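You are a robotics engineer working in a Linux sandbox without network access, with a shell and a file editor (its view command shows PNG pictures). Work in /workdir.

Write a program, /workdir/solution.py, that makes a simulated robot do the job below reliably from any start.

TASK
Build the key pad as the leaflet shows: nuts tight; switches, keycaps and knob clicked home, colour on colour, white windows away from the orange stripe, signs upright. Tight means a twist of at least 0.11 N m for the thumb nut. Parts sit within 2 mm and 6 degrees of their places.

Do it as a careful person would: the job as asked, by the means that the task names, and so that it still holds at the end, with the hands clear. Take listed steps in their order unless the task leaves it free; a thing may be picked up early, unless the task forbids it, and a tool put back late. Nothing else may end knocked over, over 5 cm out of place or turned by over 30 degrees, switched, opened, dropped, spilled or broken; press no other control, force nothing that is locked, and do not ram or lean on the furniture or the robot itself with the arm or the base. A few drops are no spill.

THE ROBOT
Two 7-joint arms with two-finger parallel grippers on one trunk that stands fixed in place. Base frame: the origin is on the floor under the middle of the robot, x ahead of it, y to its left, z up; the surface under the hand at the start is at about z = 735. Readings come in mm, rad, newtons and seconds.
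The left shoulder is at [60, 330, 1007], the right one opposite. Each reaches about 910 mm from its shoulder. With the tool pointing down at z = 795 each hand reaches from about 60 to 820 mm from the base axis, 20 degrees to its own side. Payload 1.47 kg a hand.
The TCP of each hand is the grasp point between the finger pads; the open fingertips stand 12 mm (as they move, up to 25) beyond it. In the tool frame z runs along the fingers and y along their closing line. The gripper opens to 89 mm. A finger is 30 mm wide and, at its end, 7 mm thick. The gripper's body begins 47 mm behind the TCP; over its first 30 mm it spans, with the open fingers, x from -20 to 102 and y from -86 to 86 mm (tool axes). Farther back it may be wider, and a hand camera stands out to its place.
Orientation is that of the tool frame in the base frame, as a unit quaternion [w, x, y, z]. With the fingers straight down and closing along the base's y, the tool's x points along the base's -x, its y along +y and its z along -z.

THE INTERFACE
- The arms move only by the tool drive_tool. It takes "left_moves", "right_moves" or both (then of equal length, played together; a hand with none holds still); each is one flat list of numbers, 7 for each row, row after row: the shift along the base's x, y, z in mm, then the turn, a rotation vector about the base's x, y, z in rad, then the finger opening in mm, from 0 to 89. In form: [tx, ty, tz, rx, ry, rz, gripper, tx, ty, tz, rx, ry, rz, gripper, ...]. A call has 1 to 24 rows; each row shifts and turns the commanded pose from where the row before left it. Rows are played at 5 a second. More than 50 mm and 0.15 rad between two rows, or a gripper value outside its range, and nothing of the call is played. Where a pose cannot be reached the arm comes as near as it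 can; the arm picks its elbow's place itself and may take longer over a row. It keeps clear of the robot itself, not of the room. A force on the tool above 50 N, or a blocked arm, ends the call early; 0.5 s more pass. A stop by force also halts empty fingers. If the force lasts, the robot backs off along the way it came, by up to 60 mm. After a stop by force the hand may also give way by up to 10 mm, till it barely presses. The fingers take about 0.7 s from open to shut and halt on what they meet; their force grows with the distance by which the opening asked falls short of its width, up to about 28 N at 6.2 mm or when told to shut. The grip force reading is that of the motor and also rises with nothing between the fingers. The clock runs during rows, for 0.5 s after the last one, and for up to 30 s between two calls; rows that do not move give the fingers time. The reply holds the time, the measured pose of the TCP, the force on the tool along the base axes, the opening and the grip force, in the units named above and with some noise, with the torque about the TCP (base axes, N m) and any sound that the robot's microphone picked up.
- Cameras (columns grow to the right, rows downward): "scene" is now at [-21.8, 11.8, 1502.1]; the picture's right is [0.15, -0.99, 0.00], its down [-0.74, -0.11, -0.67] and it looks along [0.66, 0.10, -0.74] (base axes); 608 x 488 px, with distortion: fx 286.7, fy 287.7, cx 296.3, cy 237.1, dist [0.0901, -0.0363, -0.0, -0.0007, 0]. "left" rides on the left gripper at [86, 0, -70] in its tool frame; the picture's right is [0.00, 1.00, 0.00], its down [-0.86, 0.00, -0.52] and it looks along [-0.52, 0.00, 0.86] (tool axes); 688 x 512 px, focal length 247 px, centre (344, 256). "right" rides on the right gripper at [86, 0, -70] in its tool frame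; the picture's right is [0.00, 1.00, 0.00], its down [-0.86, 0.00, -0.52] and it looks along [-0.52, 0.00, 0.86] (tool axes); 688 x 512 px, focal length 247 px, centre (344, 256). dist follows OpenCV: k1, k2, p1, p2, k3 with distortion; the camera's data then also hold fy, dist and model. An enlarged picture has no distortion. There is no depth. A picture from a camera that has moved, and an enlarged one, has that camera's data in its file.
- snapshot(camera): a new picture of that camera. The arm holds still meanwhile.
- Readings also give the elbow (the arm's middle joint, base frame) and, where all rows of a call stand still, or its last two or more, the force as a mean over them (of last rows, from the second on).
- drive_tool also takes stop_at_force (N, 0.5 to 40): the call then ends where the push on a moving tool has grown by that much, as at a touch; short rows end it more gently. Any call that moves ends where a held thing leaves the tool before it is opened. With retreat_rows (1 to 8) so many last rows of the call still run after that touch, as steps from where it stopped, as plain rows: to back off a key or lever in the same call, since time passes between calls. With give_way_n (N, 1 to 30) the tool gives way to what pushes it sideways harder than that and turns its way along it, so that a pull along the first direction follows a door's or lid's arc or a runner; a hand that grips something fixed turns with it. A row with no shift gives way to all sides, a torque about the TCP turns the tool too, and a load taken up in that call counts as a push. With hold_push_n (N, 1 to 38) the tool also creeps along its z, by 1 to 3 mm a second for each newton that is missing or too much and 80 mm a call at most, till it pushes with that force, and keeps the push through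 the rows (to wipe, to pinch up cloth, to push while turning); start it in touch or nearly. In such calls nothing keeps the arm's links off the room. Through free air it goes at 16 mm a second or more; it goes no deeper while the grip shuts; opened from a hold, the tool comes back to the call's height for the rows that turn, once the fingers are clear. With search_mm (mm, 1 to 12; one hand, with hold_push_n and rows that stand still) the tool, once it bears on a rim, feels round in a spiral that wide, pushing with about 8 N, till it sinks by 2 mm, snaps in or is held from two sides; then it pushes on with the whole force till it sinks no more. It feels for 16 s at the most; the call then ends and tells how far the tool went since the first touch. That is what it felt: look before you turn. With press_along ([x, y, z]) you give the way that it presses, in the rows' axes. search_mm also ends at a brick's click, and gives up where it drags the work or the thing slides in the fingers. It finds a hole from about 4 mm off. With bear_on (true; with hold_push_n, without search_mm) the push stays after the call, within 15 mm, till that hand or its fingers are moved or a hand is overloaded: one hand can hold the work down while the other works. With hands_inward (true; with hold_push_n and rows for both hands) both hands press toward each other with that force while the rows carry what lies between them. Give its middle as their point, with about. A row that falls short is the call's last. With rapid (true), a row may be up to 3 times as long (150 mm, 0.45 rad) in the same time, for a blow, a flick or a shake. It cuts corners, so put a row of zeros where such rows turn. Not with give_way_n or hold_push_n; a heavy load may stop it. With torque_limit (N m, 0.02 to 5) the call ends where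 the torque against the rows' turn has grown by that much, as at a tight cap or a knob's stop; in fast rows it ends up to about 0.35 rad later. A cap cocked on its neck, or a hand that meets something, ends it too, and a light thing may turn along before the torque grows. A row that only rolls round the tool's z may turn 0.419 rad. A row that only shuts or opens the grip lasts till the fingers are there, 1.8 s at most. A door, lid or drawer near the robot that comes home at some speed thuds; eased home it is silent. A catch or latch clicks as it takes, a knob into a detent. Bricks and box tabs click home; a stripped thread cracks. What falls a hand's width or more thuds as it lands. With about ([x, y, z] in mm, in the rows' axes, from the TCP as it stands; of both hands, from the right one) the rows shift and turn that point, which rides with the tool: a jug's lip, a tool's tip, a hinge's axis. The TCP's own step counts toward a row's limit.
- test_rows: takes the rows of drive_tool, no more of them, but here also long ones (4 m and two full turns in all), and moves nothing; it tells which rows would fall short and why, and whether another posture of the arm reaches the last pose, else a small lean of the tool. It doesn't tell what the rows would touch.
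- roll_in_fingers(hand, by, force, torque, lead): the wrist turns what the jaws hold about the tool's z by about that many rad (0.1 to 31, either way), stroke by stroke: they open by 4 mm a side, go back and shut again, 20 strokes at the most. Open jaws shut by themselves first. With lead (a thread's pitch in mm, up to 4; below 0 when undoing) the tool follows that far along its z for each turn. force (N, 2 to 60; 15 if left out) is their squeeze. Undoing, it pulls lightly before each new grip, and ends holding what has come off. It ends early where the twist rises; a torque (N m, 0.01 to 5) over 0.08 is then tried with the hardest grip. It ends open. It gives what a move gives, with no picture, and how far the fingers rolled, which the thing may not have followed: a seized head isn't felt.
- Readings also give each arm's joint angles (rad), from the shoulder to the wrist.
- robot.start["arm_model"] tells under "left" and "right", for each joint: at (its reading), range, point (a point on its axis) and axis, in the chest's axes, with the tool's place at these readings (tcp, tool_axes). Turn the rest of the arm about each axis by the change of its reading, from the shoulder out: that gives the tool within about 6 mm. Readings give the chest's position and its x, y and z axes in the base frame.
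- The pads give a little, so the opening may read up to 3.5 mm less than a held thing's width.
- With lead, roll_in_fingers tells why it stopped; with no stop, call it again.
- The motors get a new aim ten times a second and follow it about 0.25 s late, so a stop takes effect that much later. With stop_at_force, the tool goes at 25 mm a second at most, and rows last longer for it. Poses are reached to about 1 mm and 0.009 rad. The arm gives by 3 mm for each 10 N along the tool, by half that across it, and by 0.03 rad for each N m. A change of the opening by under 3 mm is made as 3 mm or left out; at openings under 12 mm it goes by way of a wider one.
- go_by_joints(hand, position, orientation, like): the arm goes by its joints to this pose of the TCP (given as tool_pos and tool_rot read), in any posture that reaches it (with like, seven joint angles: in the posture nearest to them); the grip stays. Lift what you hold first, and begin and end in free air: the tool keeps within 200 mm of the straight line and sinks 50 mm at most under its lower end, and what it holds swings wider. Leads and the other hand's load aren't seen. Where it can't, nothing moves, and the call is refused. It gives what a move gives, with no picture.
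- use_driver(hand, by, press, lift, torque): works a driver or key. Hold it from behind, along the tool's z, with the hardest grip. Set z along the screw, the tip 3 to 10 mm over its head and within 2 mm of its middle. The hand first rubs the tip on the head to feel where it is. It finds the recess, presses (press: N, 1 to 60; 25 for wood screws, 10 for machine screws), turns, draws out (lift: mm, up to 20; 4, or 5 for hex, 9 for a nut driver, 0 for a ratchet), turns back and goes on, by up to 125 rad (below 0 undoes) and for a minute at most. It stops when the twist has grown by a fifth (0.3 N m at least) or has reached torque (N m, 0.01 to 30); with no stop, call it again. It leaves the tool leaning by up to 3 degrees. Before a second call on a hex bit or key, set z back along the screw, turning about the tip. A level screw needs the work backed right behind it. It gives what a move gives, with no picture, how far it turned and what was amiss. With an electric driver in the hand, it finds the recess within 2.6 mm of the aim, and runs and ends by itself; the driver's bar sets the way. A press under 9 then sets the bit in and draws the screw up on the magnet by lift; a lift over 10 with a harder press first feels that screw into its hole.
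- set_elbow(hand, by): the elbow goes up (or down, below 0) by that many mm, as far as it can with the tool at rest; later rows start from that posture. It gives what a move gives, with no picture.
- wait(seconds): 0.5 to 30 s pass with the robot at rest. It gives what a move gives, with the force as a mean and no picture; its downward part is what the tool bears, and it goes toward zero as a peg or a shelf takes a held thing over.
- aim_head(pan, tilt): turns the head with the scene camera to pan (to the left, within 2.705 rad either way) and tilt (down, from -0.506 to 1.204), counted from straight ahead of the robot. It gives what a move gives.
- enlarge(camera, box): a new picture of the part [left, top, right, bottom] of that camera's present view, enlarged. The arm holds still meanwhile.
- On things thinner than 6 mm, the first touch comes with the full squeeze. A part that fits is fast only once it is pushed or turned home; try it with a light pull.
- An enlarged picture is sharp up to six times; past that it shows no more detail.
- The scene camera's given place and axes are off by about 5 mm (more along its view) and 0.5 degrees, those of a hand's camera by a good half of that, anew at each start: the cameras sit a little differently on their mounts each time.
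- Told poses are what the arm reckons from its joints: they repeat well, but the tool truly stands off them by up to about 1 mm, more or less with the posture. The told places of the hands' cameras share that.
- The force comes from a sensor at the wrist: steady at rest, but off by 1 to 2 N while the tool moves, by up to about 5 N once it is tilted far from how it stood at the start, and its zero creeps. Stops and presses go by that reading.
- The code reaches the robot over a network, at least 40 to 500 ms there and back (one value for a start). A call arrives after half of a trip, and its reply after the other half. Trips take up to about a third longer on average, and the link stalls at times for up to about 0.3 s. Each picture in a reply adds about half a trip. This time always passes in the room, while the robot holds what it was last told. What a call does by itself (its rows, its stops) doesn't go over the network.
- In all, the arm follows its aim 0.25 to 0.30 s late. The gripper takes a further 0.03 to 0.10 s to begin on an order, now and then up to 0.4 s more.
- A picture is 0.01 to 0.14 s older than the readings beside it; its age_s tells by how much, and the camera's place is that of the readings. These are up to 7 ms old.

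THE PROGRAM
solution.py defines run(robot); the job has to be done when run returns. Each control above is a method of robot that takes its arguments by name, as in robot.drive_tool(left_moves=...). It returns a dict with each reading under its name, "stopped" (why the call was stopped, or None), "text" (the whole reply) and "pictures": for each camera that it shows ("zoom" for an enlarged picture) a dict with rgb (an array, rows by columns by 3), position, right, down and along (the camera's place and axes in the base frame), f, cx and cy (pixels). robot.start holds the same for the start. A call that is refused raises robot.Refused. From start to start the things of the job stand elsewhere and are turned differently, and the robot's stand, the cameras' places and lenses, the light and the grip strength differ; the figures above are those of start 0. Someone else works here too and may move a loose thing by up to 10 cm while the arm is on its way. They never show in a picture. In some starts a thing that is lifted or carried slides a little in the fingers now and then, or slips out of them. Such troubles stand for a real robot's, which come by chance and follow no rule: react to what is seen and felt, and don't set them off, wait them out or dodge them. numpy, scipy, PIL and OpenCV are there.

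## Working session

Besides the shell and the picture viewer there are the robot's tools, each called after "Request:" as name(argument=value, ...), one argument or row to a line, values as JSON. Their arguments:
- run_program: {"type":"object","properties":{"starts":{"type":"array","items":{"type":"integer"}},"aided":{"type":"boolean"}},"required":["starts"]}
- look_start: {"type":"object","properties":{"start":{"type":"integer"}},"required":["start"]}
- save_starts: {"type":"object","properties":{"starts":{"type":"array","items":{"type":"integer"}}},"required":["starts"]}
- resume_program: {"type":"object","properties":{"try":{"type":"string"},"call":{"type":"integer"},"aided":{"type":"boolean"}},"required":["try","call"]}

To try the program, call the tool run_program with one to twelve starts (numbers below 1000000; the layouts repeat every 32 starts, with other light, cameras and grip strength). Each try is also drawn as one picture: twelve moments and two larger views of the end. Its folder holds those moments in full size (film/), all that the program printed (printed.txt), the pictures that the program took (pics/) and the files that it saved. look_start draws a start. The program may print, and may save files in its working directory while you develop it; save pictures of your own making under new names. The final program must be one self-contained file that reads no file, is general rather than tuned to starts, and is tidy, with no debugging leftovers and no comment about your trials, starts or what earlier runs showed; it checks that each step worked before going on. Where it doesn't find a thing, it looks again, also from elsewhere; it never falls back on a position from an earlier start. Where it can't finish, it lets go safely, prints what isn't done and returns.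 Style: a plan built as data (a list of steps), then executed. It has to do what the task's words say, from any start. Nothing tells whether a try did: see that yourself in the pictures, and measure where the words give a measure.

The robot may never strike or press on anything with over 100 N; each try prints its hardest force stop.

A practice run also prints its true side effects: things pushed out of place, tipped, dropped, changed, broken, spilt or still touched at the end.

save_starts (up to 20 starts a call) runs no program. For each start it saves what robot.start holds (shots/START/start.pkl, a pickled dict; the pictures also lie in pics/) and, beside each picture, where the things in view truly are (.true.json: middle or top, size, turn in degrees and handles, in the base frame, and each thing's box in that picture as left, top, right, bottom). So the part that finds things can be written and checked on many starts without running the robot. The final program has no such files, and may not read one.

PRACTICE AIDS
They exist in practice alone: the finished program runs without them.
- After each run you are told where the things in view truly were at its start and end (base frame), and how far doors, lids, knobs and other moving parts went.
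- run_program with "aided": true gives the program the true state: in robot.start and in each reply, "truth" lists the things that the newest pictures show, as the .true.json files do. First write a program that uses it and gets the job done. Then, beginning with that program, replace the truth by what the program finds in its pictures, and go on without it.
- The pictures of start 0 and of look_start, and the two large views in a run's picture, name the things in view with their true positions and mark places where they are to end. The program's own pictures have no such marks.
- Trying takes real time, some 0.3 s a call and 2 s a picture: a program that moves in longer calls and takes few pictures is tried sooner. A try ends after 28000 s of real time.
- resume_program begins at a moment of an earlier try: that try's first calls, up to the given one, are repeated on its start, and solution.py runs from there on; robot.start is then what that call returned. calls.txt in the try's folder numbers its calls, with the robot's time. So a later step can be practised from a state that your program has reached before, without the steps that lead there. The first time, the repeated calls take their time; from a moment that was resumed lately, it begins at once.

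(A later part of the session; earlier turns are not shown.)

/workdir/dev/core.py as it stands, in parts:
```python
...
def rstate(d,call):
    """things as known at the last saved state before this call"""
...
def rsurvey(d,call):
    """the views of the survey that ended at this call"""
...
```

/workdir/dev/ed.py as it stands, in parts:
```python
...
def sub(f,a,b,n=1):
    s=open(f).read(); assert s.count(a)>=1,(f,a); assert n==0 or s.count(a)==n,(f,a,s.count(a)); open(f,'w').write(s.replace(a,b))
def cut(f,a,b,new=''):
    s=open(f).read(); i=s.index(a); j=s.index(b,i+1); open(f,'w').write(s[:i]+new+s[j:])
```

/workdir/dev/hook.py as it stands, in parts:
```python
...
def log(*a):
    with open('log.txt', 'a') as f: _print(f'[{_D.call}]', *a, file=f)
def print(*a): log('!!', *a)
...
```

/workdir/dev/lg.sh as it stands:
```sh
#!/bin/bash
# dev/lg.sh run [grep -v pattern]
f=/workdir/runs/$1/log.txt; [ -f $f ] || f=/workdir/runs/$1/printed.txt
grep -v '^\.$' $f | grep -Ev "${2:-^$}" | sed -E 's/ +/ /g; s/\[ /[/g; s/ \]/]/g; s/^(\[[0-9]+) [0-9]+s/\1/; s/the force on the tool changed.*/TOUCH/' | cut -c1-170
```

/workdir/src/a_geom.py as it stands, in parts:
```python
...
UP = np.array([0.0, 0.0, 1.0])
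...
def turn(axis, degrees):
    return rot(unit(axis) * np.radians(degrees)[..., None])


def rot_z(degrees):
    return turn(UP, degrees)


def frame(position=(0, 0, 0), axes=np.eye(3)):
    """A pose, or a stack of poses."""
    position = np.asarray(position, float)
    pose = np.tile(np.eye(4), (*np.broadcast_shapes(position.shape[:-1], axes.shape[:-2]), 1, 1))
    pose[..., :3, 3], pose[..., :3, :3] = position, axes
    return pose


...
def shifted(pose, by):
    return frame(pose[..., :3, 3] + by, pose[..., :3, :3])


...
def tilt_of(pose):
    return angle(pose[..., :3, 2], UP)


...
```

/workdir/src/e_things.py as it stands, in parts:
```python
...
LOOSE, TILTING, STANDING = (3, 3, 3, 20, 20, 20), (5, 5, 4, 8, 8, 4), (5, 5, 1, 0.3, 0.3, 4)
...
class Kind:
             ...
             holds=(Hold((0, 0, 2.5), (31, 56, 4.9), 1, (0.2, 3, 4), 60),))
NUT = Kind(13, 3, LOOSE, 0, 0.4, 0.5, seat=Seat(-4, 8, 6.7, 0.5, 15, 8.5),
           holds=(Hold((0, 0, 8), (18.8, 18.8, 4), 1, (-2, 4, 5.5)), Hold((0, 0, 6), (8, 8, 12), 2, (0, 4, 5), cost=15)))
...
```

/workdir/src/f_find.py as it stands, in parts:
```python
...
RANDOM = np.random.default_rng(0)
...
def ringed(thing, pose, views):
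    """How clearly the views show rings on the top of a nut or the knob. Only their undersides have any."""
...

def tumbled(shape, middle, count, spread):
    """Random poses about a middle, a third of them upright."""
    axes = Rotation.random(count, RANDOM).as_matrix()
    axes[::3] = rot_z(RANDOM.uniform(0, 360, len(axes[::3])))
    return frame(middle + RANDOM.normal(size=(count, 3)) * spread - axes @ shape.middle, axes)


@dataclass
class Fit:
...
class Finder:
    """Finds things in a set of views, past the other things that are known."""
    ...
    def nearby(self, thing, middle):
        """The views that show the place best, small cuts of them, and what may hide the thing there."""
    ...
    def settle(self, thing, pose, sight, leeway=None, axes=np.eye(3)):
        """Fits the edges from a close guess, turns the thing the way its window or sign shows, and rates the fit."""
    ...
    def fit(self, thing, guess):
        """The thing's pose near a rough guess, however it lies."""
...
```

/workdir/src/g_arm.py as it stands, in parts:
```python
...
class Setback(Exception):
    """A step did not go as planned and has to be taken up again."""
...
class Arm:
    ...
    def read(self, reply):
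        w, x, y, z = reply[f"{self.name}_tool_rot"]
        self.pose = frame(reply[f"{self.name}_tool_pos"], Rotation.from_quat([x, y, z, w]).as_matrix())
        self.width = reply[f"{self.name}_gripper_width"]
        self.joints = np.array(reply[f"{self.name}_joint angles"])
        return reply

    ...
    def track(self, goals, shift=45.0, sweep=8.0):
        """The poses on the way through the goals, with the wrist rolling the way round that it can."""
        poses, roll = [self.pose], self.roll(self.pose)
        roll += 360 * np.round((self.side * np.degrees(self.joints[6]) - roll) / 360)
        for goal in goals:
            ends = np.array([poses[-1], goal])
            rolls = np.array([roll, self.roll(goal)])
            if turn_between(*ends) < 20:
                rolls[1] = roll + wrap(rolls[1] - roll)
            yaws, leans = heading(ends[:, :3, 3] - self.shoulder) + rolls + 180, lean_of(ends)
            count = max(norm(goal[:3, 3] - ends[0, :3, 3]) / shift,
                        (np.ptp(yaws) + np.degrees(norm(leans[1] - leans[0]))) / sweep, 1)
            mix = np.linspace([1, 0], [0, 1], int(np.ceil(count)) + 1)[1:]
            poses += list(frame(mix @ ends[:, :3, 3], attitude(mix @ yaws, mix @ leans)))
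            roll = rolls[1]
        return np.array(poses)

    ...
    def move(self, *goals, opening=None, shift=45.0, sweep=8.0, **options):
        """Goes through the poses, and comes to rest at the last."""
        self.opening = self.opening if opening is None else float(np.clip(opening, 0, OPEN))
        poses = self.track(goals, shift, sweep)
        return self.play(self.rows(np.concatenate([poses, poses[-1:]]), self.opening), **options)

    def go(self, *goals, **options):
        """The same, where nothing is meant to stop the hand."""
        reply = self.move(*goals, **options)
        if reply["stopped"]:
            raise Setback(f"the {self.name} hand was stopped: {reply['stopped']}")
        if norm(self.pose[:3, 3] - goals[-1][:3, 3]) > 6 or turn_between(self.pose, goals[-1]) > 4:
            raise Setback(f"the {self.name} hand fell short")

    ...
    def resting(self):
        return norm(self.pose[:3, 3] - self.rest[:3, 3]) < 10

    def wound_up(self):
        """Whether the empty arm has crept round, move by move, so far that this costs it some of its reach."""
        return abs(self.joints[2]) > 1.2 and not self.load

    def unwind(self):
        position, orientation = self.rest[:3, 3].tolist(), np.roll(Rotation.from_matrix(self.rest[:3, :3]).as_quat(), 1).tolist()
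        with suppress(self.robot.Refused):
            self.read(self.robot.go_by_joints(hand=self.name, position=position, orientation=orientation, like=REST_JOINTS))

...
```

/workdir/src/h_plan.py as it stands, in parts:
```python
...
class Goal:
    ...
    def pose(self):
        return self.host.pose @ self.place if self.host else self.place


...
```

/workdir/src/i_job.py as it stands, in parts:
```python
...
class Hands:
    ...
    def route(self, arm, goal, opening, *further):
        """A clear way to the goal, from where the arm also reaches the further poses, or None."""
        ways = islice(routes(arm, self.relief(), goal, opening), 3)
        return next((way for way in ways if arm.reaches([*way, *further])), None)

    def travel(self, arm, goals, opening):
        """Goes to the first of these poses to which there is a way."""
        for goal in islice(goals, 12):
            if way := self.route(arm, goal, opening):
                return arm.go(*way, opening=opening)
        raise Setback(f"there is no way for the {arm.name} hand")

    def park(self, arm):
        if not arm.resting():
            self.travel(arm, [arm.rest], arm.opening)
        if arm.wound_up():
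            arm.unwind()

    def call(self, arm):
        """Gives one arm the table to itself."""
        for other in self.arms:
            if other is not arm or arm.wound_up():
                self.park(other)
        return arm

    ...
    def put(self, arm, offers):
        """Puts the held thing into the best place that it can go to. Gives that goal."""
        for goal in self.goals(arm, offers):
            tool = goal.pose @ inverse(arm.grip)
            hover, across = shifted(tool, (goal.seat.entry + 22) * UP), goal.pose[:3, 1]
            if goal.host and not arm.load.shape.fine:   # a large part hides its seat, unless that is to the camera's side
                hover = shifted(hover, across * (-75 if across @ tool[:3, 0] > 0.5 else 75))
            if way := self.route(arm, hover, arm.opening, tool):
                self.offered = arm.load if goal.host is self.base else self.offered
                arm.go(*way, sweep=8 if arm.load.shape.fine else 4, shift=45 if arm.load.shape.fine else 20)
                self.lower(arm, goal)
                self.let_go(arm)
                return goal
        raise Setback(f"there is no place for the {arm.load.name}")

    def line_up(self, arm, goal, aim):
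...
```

```bash
cd /workdir; python - <<'E'
exec(open('dev/ed.py').read())
f='src/f_find.py'
cut(f,'def tumbled(','@dataclass','''def tumbled(thing, middle, count, spread):
    """Random poses about a middle, a third of them upright. A round thing that does not stand lies on its side."""
    axes = Rotation.random(count, RANDOM).as_matrix()
    if thing.kind.symmetry == 0:
        axes = rot_z(RANDOM.uniform(0, 360, count)) @ turn((1, 0, 0), RANDOM.normal(90, 6, count))
    axes[::3] = rot_z(RANDOM.uniform(0, 360, len(axes[::3])))
    return frame(middle + RANDOM.normal(size=(count, 3)) * spread - axes @ thing.shape.middle, axes)


''')
sub(f,'tumbled(shape,','tumbled(thing,',2)
sub('src/e_things.py','NUT = Kind(13, 3, LOOSE, 0, 0.4, 0.5,','NUT = Kind(13, 3, LOOSE, 0, 0.4, 0.7,')
f='src/g_arm.py'
sub(f,'''        roll += 360 * np.round((self.side * np.degrees(self.joints[6]) - roll) / 360)
''','''        if abs(roll) > 120:     # near the end of the range, only the joints tell which end it is
            twist = self.joints[6] + self.joints[4] * np.cos(self.joints[5])
            roll += 360 * np.round((self.side * np.degrees(twist) - roll) / 360)
''')
f='src/i_job.py'
sub(f,'''                return arm.go(*way, opening=opening)
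        raise Setback''','''                return arm.go(*way, opening=opening)
        self.park(arm)
        raise Setback''')
cut(f,'    def park(self, arm):','    def call(','''    def park(self, arm):
        """Brings an arm to rest; where there is no straight way, it rises and goes by its joints."""
        if not arm.resting():
            arm.move(*self.route(arm, arm.rest, arm.opening) or [shifted(arm.pose, max(930 - arm.pose[2, 3], 0) * UP)])
        if arm.pose[2, 3] > 900 and (arm.wound_up() or not arm.resting()):
            arm.unwind()
        if not arm.resting():
            raise Setback(f"the {arm.name} hand does not come to rest")

''')
sub(f,'''                return goal
        raise Setback(f"there is no place''','''                return goal
        self.park(arm)
        raise Setback(f"there is no place''')
E
cat dev/regsurvey.py
(OMP_NUM_THREADS=1 python dev/regsurvey.py 023_start16 023_start17 023_start18 023_start19 022_start1 022_start5 > /tmp/o1.txt 2>&1 & OMP_NUM_THREADS=1 python dev/regsurvey.py 023_start20 023_start21 023_start22 023_start23 022_start10 022_start13 > /tmp/o2.txt 2>&1; wait); cut -c1-260 /tmp/o1.txt /tmp/o2.txt
```

```text
"""re-run the first survey of logged runs; print parts that are missing, weak or differ from the logged close look"""
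exec(open('/workdir/dev/core.py').read())
for run in sys.argv[1:]:
    L=open(f'/workdir/runs/{run}/log.txt').read(); c=int(re.findall(r'\[(\d+)\] survey',L)[0]); V=rsurvey(run,c); T=rstate(run,c)
    W=all_things(); F=Finder(V,W.values()); S={}
    for t in W.values():
        if not t.shape.fine: f=F.search(t,WORK_AREA,[]); t.pose=f.pose if f.score>=t.kind.good else None; S[t.name]=f.score
    for demand,t in product((1,.7),[t for t in W.values() if t.shape.fine]):
        if t.pose is None:
            f=F.search(t,WORK_AREA,[]); S[t.name]=f.score
            if f.score>=demand*t.kind.good: t.pose=f.pose
    o=[]
    for n,t in W.items():
        d=99 if t.pose is None else min([norm(t.middle-x.middle) for m,x in T.items() if x.pose is not None and (m==n or 'nut' in m and 'nut' in n)]+[98])
        if d>4 or S[n]<t.kind.good+.2: o.append(f'{n} s{S[n]:.2f} d{d:.0f}')
    print(run,'; '.join(o),flush=True)
023_start16 
023_start17 
023_start18 left nut s0.87 d0; right nut s0.64 d0; knob s0.64 d2
023_start19 red switch s0.65 d0
022_start1 right nut s0.86 d0; orange switch s0.70 d98
022_start5 keycap tray s0.73 d1; knob s0.69 d0
023_start20 
023_start21 
023_start22 
023_start23 left nut s0.76 d0; right nut s0.57 d0; knob s0.65 d0
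022_start10 right nut s0.53 d0
022_start13 orange switch s0.81 d0
```

```bash
cd /workdir; sed -i 's/NUT = Kind(13, 3, LOOSE, 0, 0.4, 0.7,/NUT = Kind(13, 3, LOOSE, 0, 0.4, 0.5,/' src/e_things.py; cat > /tmp/w.py <<'E'
exec(open('/workdir/dev/core.py').read())
for run in sys.argv[1:]:
    L=open(f'/workdir/runs/{run}/log.txt').read(); c=int(re.findall(r'\[(\d+)\] survey',L)[0]); V=rsurvey(run,c); T=rstate(run,c); F=Finder(V,T.values()); o=[]
    for n in('left nut','right nut','knob'):
        t=T[n]; f=F.fit(t,t.pose); s=F.nearby(t,t.middle); g=F.settle(t,t.pose,s)
        o.append(f'{n} was t{tilt_of(t.pose):.0f} s{g.score:.2f} ring {ringed(t,g.pose,s[1]):.2f} now s{f.score:.2f} e{f.support:.2f} t{tilt_of(f.pose):.0f} z{f.pose[2,3]:.0f}')
    print(run,' | '.join(o))
E
(OMP_NUM_THREADS=1 python /tmp/w.py 023_start18 023_start23 > /tmp/o1.txt 2>&1 & OMP_NUM_THREADS=1 python /tmp/w.py 022_start10 022_start1 > /tmp/o2.txt 2>&1; wait); cut -c1-260 /tmp/o1.txt /tmp/o2.txt
```

```text
023_start18 left nut was t1 s0.88 ring 0.18 now s0.88 e0.78 t1 z738 | right nut was t3 s0.63 ring 0.15 now s0.67 e0.73 t3 z735 | knob was t3 s0.69 ring -0.00 now s0.69 e0.65 t3 z735
023_start23 left nut was t1 s0.76 ring 0.17 now s0.76 e0.65 t1 z735 | right nut was t2 s0.55 ring 0.18 now s0.56 e0.52 t178 z753 | knob was t6 s0.65 ring 0.02 now s0.67 e0.67 t6 z738
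022_start10 left nut was t3 s0.97 ring 0.17 now s0.97 e0.85 t3 z738 | right nut was t1 s0.51 ring 0.15 now s0.52 e0.85 t1 z735 | knob was t4 s0.72 ring 0.03 now s0.72 e0.74 t4 z738
022_start1 left nut was t1 s0.97 ring 0.16 now s0.97 e0.82 t1 z735 | right nut was t3 s0.86 ring 0.12 now s0.87 e0.77 t2 z737 | knob was t3 s0.80 ring -0.03 now s0.80 e0.80 t4 z737
```

```bash
cd /workdir && ls && wc -l src/*.py && cat dev/mk.sh && cat dev/r.sh
```

```text
bak
dev
pics
runs
shots
solution.py
src
start0
tl.py
  117 src/a_geom.py
  149 src/b_shape.py
  151 src/c_models.py
  179 src/d_view.py
   94 src/e_things.py
  252 src/f_find.py
  152 src/g_arm.py
  294 src/h_plan.py
  461 src/i_job.py
 1849 total
#!/bin/bash
# dev/mk.sh LAST [resume state file]  -> solution.py with the dev hook
cd /workdir; { cat src/[a-z]_*.py; echo; echo "LAST, RESUME, SKIP = ${1:-99}, '${2:-}', [$SKIP]"; cat dev/hook.py ${EXTRA:-}; true; } > solution.py; python -m pyflakes solution.py 2>/dev/null | grep -v "redefinition"; python -c "import ast;ast.parse(open('solution.py').read())"
r () 
{ 
    dev/lg.sh $1 "$4" | awk -F'[][]' -v a=$2 -v b=$3 '$2>=a && $2<=b'
}
st () 
{ 
    dev/lg.sh $1 "$3" | awk -v n="$2" '/==== STEP/{p=($4==n)} p'
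}
```

```bash
cd /workdir && cat src/f_find.py
```

```text
# ---------------------------------------------------------------- finding things in pictures

RANDOM = np.random.default_rng(0)
WHITE = np.array([1.1, 1.0, 0.88])      # as it looks when the table has its usual colour
QUARTERS = frame(axes=rot_z(np.arange(4) * 90.0))


def paint_fits(view, poses, shape, looks):
    fits = view.paints[(looks[..., 3].astype(int), *view.cells(apply(poses, looks[..., :3] + shape.middle)))]
    return np.where(looks[..., 4] > 0, fits, -0.5 * np.maximum(fits, 0))


def likeness(thing, poses, views):
    """How well the thing, at each of a stack of poses, explains the paints and edges in the views."""
    shape, total = thing.shape, 0
    for view in views:
        sights = unit(((view.eye - apply(poses, shape.middle))[:, None] @ poses[:, :3, :3])[:, 0])
        aspects, index = np.unique(ASPECT_TREE.query(sights)[1], return_inverse=True)
        looks, edges = (np.array(part, np.float32)[index] for part in zip(*map(shape.aspect, aspects)))
        total += 2 * thing.kind.colour * paint_fits(view, poses, shape, looks).mean(1)
        total += view.edges_fit(poses, edges[..., :3] + shape.middle, edges[..., 3:])
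    return total / len(views)


def shoved(shape, pose, views, screens):
    """The pose, slid and turned a little on the table to where the views show most of the shape's edges."""
    shown = [(view, index[::len(index) // 150 + 1]) for view in views if len(index := view.shown(shape, pose, screens)) > 9]
    if not shown:
        return pose
    steps = np.array(list(product(*[np.linspace(-9, 9, 25)] * 2, [0], [0], [0], np.radians(np.arange(-3, 4)))))
    poses = nudged(pose, steps, shape.points[shown[0][1]].mean(0))
    scores = -0.003 * norm(steps * [1, 1, 1, 1, 1, 150])
    for view, index in shown:
        points = apply(pose, shape.points[index])
        cut = view.around(points.mean(0), norm(points - points.mean(0)).max() + 10, 0.5)
        scores += cut.edges_fit(poses, shape.points[index], shape.tangents[index]) / len(shown)
    return poses[scores.argmax()]


def painted(shape, pose, views):
    """From a close sampling of one pose: how well all its paints fit, and how well its main paint does."""
    looks = np.array([shape.look(unit(apply(inverse(pose), view.eye) - shape.middle), 4000) for view in views])
    fits = np.array([paint_fits(view, pose, shape, look) for view, look in zip(views, looks)])
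    main = (looks[..., 3] == shape.paint) & (looks[..., 4] > 0) & (fits != 0)
    return 2 * fits.mean(), fits[main].sum() / (main.sum() + 50)


def marking(thing, pose, views):
    """How well a sign's shade or a window's lack of colour agrees with the views, up to 1, at each further quarter turn."""
    shape, (points, shades) = thing.shape, thing.shape.face
    shifts = raised(np.array(list(product(np.arange(-3, 4) * 0.25, repeat=2))), 0)
    scores = [np.zeros(4)]
    for view in views:
        eye = apply(inverse(pose), view.eye)
        seen = view.sees(apply(pose, points)) & ~shape.hides(points, eye)
        if seen.mean() > 0.35 and unit(eye)[2] > 0.25:
            tones = view.tone[view.cells(apply(pose, points[seen] + shifts[:, None]))] * np.sqrt(view.balance / WHITE)
            tones = tones.min(-1) / tones.max(-1) if thing.kind is SWITCH else tones.mean(-1)
            tones, wanted = (unit(a - a.mean(1, keepdims=True)) for a in (tones, shades[:, seen]))
            scores.append((tones @ wanted.T).max(0))
    return np.sum(scores, axis=0) / max(len(scores) - 1, 1)


def ringed(thing, pose, views):
    """How clearly the views show rings on the top of a nut or the knob. Only their undersides have any."""
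    radius, steep = (4.5, 0.6) if thing.kind is NUT else (3.0, 0.3)
    ways = np.tile(level(np.arange(0, 360, 15.0)), (3, 1))
    points = ways * (radius + np.repeat([0, 0.75, 1.5], 24))[:, None] + thing.shape.corners[:, 2].max() * UP
    facing = [view for view in views if unit(apply(inverse(pose), view.eye))[2] > steep]
    return np.mean([view.edges_fit(pose[None], points, np.cross(UP, ways))[0] for view in facing] or 0.0)


def ruled_out(thing, pose, screens):
    """Whether the pose lies in the table or, for a small part, under something else or where it was just missed."""
    middle = apply(pose, thing.shape.middle)
    core = middle + raised(circle(0, 0, 10, 4), 1.5)
    buried = any(screen.hides(core, middle + 999 * UP).sum() > 1 for screen in screens)
    missed = thing.missed_at is not None and norm(middle - thing.missed_at) < 12
    return apply(pose, thing.shape.corners)[:, 2].min() < TABLE - 6 or (thing.shape.fine and (buried or missed))


def climb(thing, poses, views, rounds):
    """Lets the likeliest poses climb by random steps. A round is (poses kept, tries for each, step size)."""
    spread, scores = thing.kind.leeway, likeness(thing, poses, views)
    for kept, tries, size in rounds:
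        poses = poses[np.argsort(-scores)[:kept]]
        steps = RANDOM.normal(size=(len(poses), tries, 6)) * np.r_[spread[:3], np.radians(spread[3:])] * size
        steps *= RANDOM.uniform(size=(len(poses), tries, 1))
        steps[:, 0] = 0
        tried = nudged(np.repeat(poses, tries, axis=0), steps.reshape(-1, 6), thing.shape.middle)
        scores = likeness(thing, tried, views)
        best = scores.reshape(-1, tries).argmax(1) + tries * np.arange(len(poses))
        poses, scores = tried[best], scores[best]
    return poses[np.argsort(-scores)]


def tumbled(thing, middle, count, spread):
    """Random poses about a middle, a third of them upright. A round thing that does not stand lies on its side."""
    axes = Rotation.random(count, RANDOM).as_matrix()
    if thing.kind.symmetry == 0:
        axes = rot_z(RANDOM.uniform(0, 360, count)) @ turn((1, 0, 0), RANDOM.normal(90, 6, count))
    axes[::3] = rot_z(RANDOM.uniform(0, 360, len(axes[::3])))
    return frame(middle + RANDOM.normal(size=(count, 3)) * spread - axes @ thing.shape.middle, axes)


@dataclass
class Fit:
    pose: np.ndarray
    score: float = -1.0
    support: float = 0.0        # the part of the score that comes from its edges
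    turn_known: bool = True     # false where no view shows its window or sign clearly


class Finder:
    """Finds things in a set of views, past the other things that are known."""

    def __init__(self, views, things):
        self.views, self.things, self.maps = views, things, {}

    def others(self, thing):
        return [other for other in self.things if other is not thing and other.pose is not None]

    def decoys(self, thing):
        """The corners of what could be taken for the thing: the leaflet's pictures, and all that shows its own paint."""
        covered = PLATE_SEAT + 1 if all(other.kind is not PLATE for other in self.things) else 0
        return [apply(other.pose, corners) for other in self.others(thing) for corners, _, paint, _ in other.shape.solids
                if (other.kind is LEAFLET and paint == 0) or (paint == thing.shape.paint and paint > WOOD)
                if not (other.kind is BASE and BOARD_SEAT < corners[:, 2].mean() < covered)]

    def overhead(self, area, height, pitch):
        """Paints and edges of all views on one level grid, whose rows run against y."""
        key = area.tobytes(), height, pitch
        if key not in self.maps:
            covers = [apply(thing.pose, thing.shape.solids[-1][0]) for thing in self.things
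                      if thing.kind is LEAFLET and thing.pose is not None]
            self.maps, seen = {key: 0}, 0
            for view in self.views:
                top = view.recast(np.diag([1, -1, -1]), np.array([area[0, 0], area[1, 1], height]), pitch,
                                  (area[1] - area[0]) / pitch, covers)
                self.maps[key] += np.concatenate([top.paints.clip(0, out=top.paints), [top.edges.real, top.edges.imag]])
                seen += top.clear
            self.maps[key] /= np.maximum(seen, 1.5)
        return self.maps[key]

    def sweep(self, thing, area, count, floor):
        """The likeliest upright poses on a floor, with the thing's middle in the area, each with its score."""
        shape, pitch = thing.shape, 1.5 if thing.shape.fine else 3.0
        rim = int(1.1 * shape.radius / pitch) + 2
        wide = area + [[-rim * pitch], [rim * pitch]]
        maps = self.overhead(wide, floor + thing.kind.level, pitch).copy()
        for corners in self.decoys(thing):
            hull = cv2.convexHull(((corners[:, :2] - [wide[0, 0], wide[1, 1]]) * [1, -1] / pitch).astype(np.int32))
            cv2.polylines(cv2.fillConvexPoly(maps[shape.paint], hull, 0), [hull], True, 0, 3)
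        looks, edges = shape.aspect(0)
        looks = looks[looks[:, 3] == shape.paint] if shape.fine else looks[::3]
        stress = 8.0 if thing.kind.symmetry == 4 else thing.kind.colour
        yaws = {0: [0], 4: [0, 30, 60], 1: range(0, 360, 5)}[thing.kind.symmetry]
        rows, columns = np.array(maps.shape[1:]) - 2 * rim
        scores = np.zeros((len(yaws), rows, columns), np.float32)
        for score, axes in zip(scores, rot_z(np.array(yaws, float))):
            ways = (unit(edges[:, 3:] @ axes.T) @ [1, -1j, 0]) ** 2 / len(edges)
            cells = np.rint(np.vstack([looks[:, :3], edges[:, :3], edges[:, :3]]) @ axes.T * [1, -1, 0] / pitch).astype(int) + rim
            layers = np.r_[looks[:, 3], [-2] * len(edges), [-1] * len(edges)].astype(int)
            weights = np.r_[stress * (3 * looks[:, 4] - 1) / len(looks), ways.real, ways.imag].astype(np.float32)
            for (u, v, _), layer, weight in zip(cells, layers, weights):
                score += weight * maps[layer, v:v + rows, u:u + columns]
        found, best = [], scores.max(0)
        for other in self.others(thing):
            if shape.fine and other.shape.fine:
                u, v = (other.middle[:2] - [area[0, 0], area[1, 1]]) * [1, -1] / pitch
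                cv2.circle(best, (int(u), int(v)), int(10 / pitch), -9, -1)
        for _ in range(count):
            v, u = np.unravel_index(best.argmax(), best.shape)
            axes = rot_z(float(yaws[scores[:, v, u].argmax()]))
            middle = np.array([area[0, 0] + u * pitch, area[1, 1] - v * pitch, floor + thing.kind.rest + shape.middle[2]])
            found.append((frame(middle - axes @ shape.middle, axes), float(best[v, u])))
            cv2.circle(best, (int(u), int(v)), int(min(shape.radius, 40) / pitch), -9, -1)
        return [(pose, score) for pose, score in found if score > -9]

    def nearby(self, thing, middle):
        """The views that show the place best, small cuts of them, and what may hide the thing there."""
        shape = thing.shape
        ring = middle + raised(circle(0, 0, shape.radius, 8), 0)
        shown = [view.sees(ring).mean() * np.sqrt(view.scale(middle)) * unit(view.eye - middle)[2] for view in self.views]
        views = [self.views[k] for k in np.argsort(shown)[::-1][:3] if shown[k] > 0.4 * max(shown)]
        reach, pitch = (2.2 * shape.radius, 0.4) if shape.fine else (1.4 * shape.radius, shape.radius / 70)
        screens = [other.placed() for other in self.others(thing) if norm(other.middle - middle) < other.shape.radius + reach]
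        covers = [corners for corners in self.decoys(thing) if norm(corners.mean(0) - middle) > 17]
        covers += [solid[0] for screen in screens for solid in screen.solids if solid[0][:, 2].min() > middle[2] + 2]
        cuts = [view.around(middle, reach, max(pitch, 0.8 / view.scale(middle)), covers) for view in views]
        return views, cuts, screens

    def settle(self, thing, pose, sight, leeway=None, axes=np.eye(3)):
        """Fits the edges from a close guess, turns the thing the way its window or sign shows, and rates the fit."""
        (views, cuts, screens), shape, kind = sight, thing.shape, thing.kind
        reaches = (2, 1.2, 0.8) if shape.fine else (6, 4, 2.5, 1.5, 1)
        pose, support = refine(shape, pose, views, reaches, leeway or kind.leeway, axes, screens=screens)
        marks, turn_known = [0.0], True
        if kind.symmetry == 4:
            marks = marking(thing, pose, views)
            turn_known = marks.max() > max(0.7, np.sort(marks)[-2] + 0.02)
            pose = pose @ QUARTERS[marks.argmax() * (marks.max() > 0.4)]
            pose, support = refine(shape, pose, views, (0.8, 0.5), leeway or kind.leeway, axes, screens=screens)
        if not views or ruled_out(thing, pose, screens):
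            return Fit(pose)
        facing = sum(len(shape.seen_edges(apply(inverse(pose), view.eye))) for view in views)
        support *= min(1, 2 * sum(len(view.shown(shape, pose, screens)) for view in views) / facing) if shape.fine else 1
        paint, colour = painted(shape, pose, cuts)
        mark_due = any(marks) and tilt_of(pose) < 55 and (kind is KEYCAP or len(views) > 1)
        mark = 1.5 * (max(marks) - 0.62) if mark_due else 0.4 * max(max(marks) - 0.4, 0)
        mark -= 1.5 * max(ringed(thing, pose, cuts) - 0.1, 0) if kind.symmetry == 0 else 0
        return Fit(pose, support + kind.colour * (paint + min(colour, 0)) + mark, support, turn_known)

    def fit(self, thing, guess):
        """The thing's pose near a rough guess, however it lies."""
        shape, middle = thing.shape, apply(guess, thing.shape.middle)
        sight = _, cuts, _ = self.nearby(thing, middle)
        if not cuts:
            return Fit(guess)
        if shape.fine:
            rough = climb(thing, tumbled(thing, middle, 600, [2.5, 2.5, 5]), cuts, [(20, 15, 1.3), (10, 30, 1)])
            poses = np.concatenate([tumbled(thing, apply(rough[0], shape.middle), 2000, 1), rough, [guess]])
            poses = climb(thing, poses, cuts, [(120, 10, 0.8), (60, 20, 0.6), (30, 30, 0.4), (15, 40, 0.25)])
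        else:
            poses = np.array([guess, nudged(guess, np.r_[0, 0, 0, np.pi * guess[:3, 2]], shape.middle)])
            poses = climb(thing, poses.repeat(6, axis=0), cuts, [(12, 25, 2), (12, 25, 1.4), (8, 40, 1), (5, 50, 0.5)])
        apart = [pose for k, pose in enumerate(poses) if all(angle(pose[:3, 2], other[:3, 2]) > 12 for other in poses[:k])]
        best = max((self.settle(thing, pose, sight) for pose in apart[:4] + [poses[1], guess]), key=lambda fit: fit.score)
        if thing.kind.symmetry:
            return best
        barrel = shape.corners[norm(shape.corners[:, :2]) > 9]
        other_way_up = nudged(best.pose, np.r_[0, 0, 0, np.pi * best.pose[:3, 0]], (barrel.min(0) + barrel.max(0)) / 2)
        return max(best, self.settle(thing, other_way_up, sight), key=lambda fit: fit.score)

    def search(self, thing, area, guesses):
        """The best fit of the thing at a guess, where it is more readily believed, or anywhere in an area.

        A small part that is not on the table or in a tray is also searched for as high up as the key pad.
        """
        good, guesses = thing.kind.good, [guess for guess in guesses if guess is not None]
        best = max([Fit(None)] + [self.fit(thing, guess) for guess in guesses], key=lambda fit: fit.score)
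        for floor, enough in [(TABLE, good + 0.25), (TABLE + 22, good), (TABLE + 36, good)][:3 if thing.shape.fine else 1]:
            found = self.sweep(thing, area, 10 if thing.shape.fine else 2, floor) if best.score < enough else []
            for pose, promise in found:
                if best.score < good or promise > 0.7 * found[0][1]:
                    best = max(best, self.fit(thing, pose), key=lambda fit: fit.score)
        if best.score > 0 and any(norm(best.pose[:3, 3] - guess[:3, 3]) < 3 and angle(best.pose[:3, 2], guess[:3, 2]) < 10
                                  for guess in guesses[:1]):
            best.score += 0.2
        return best
```

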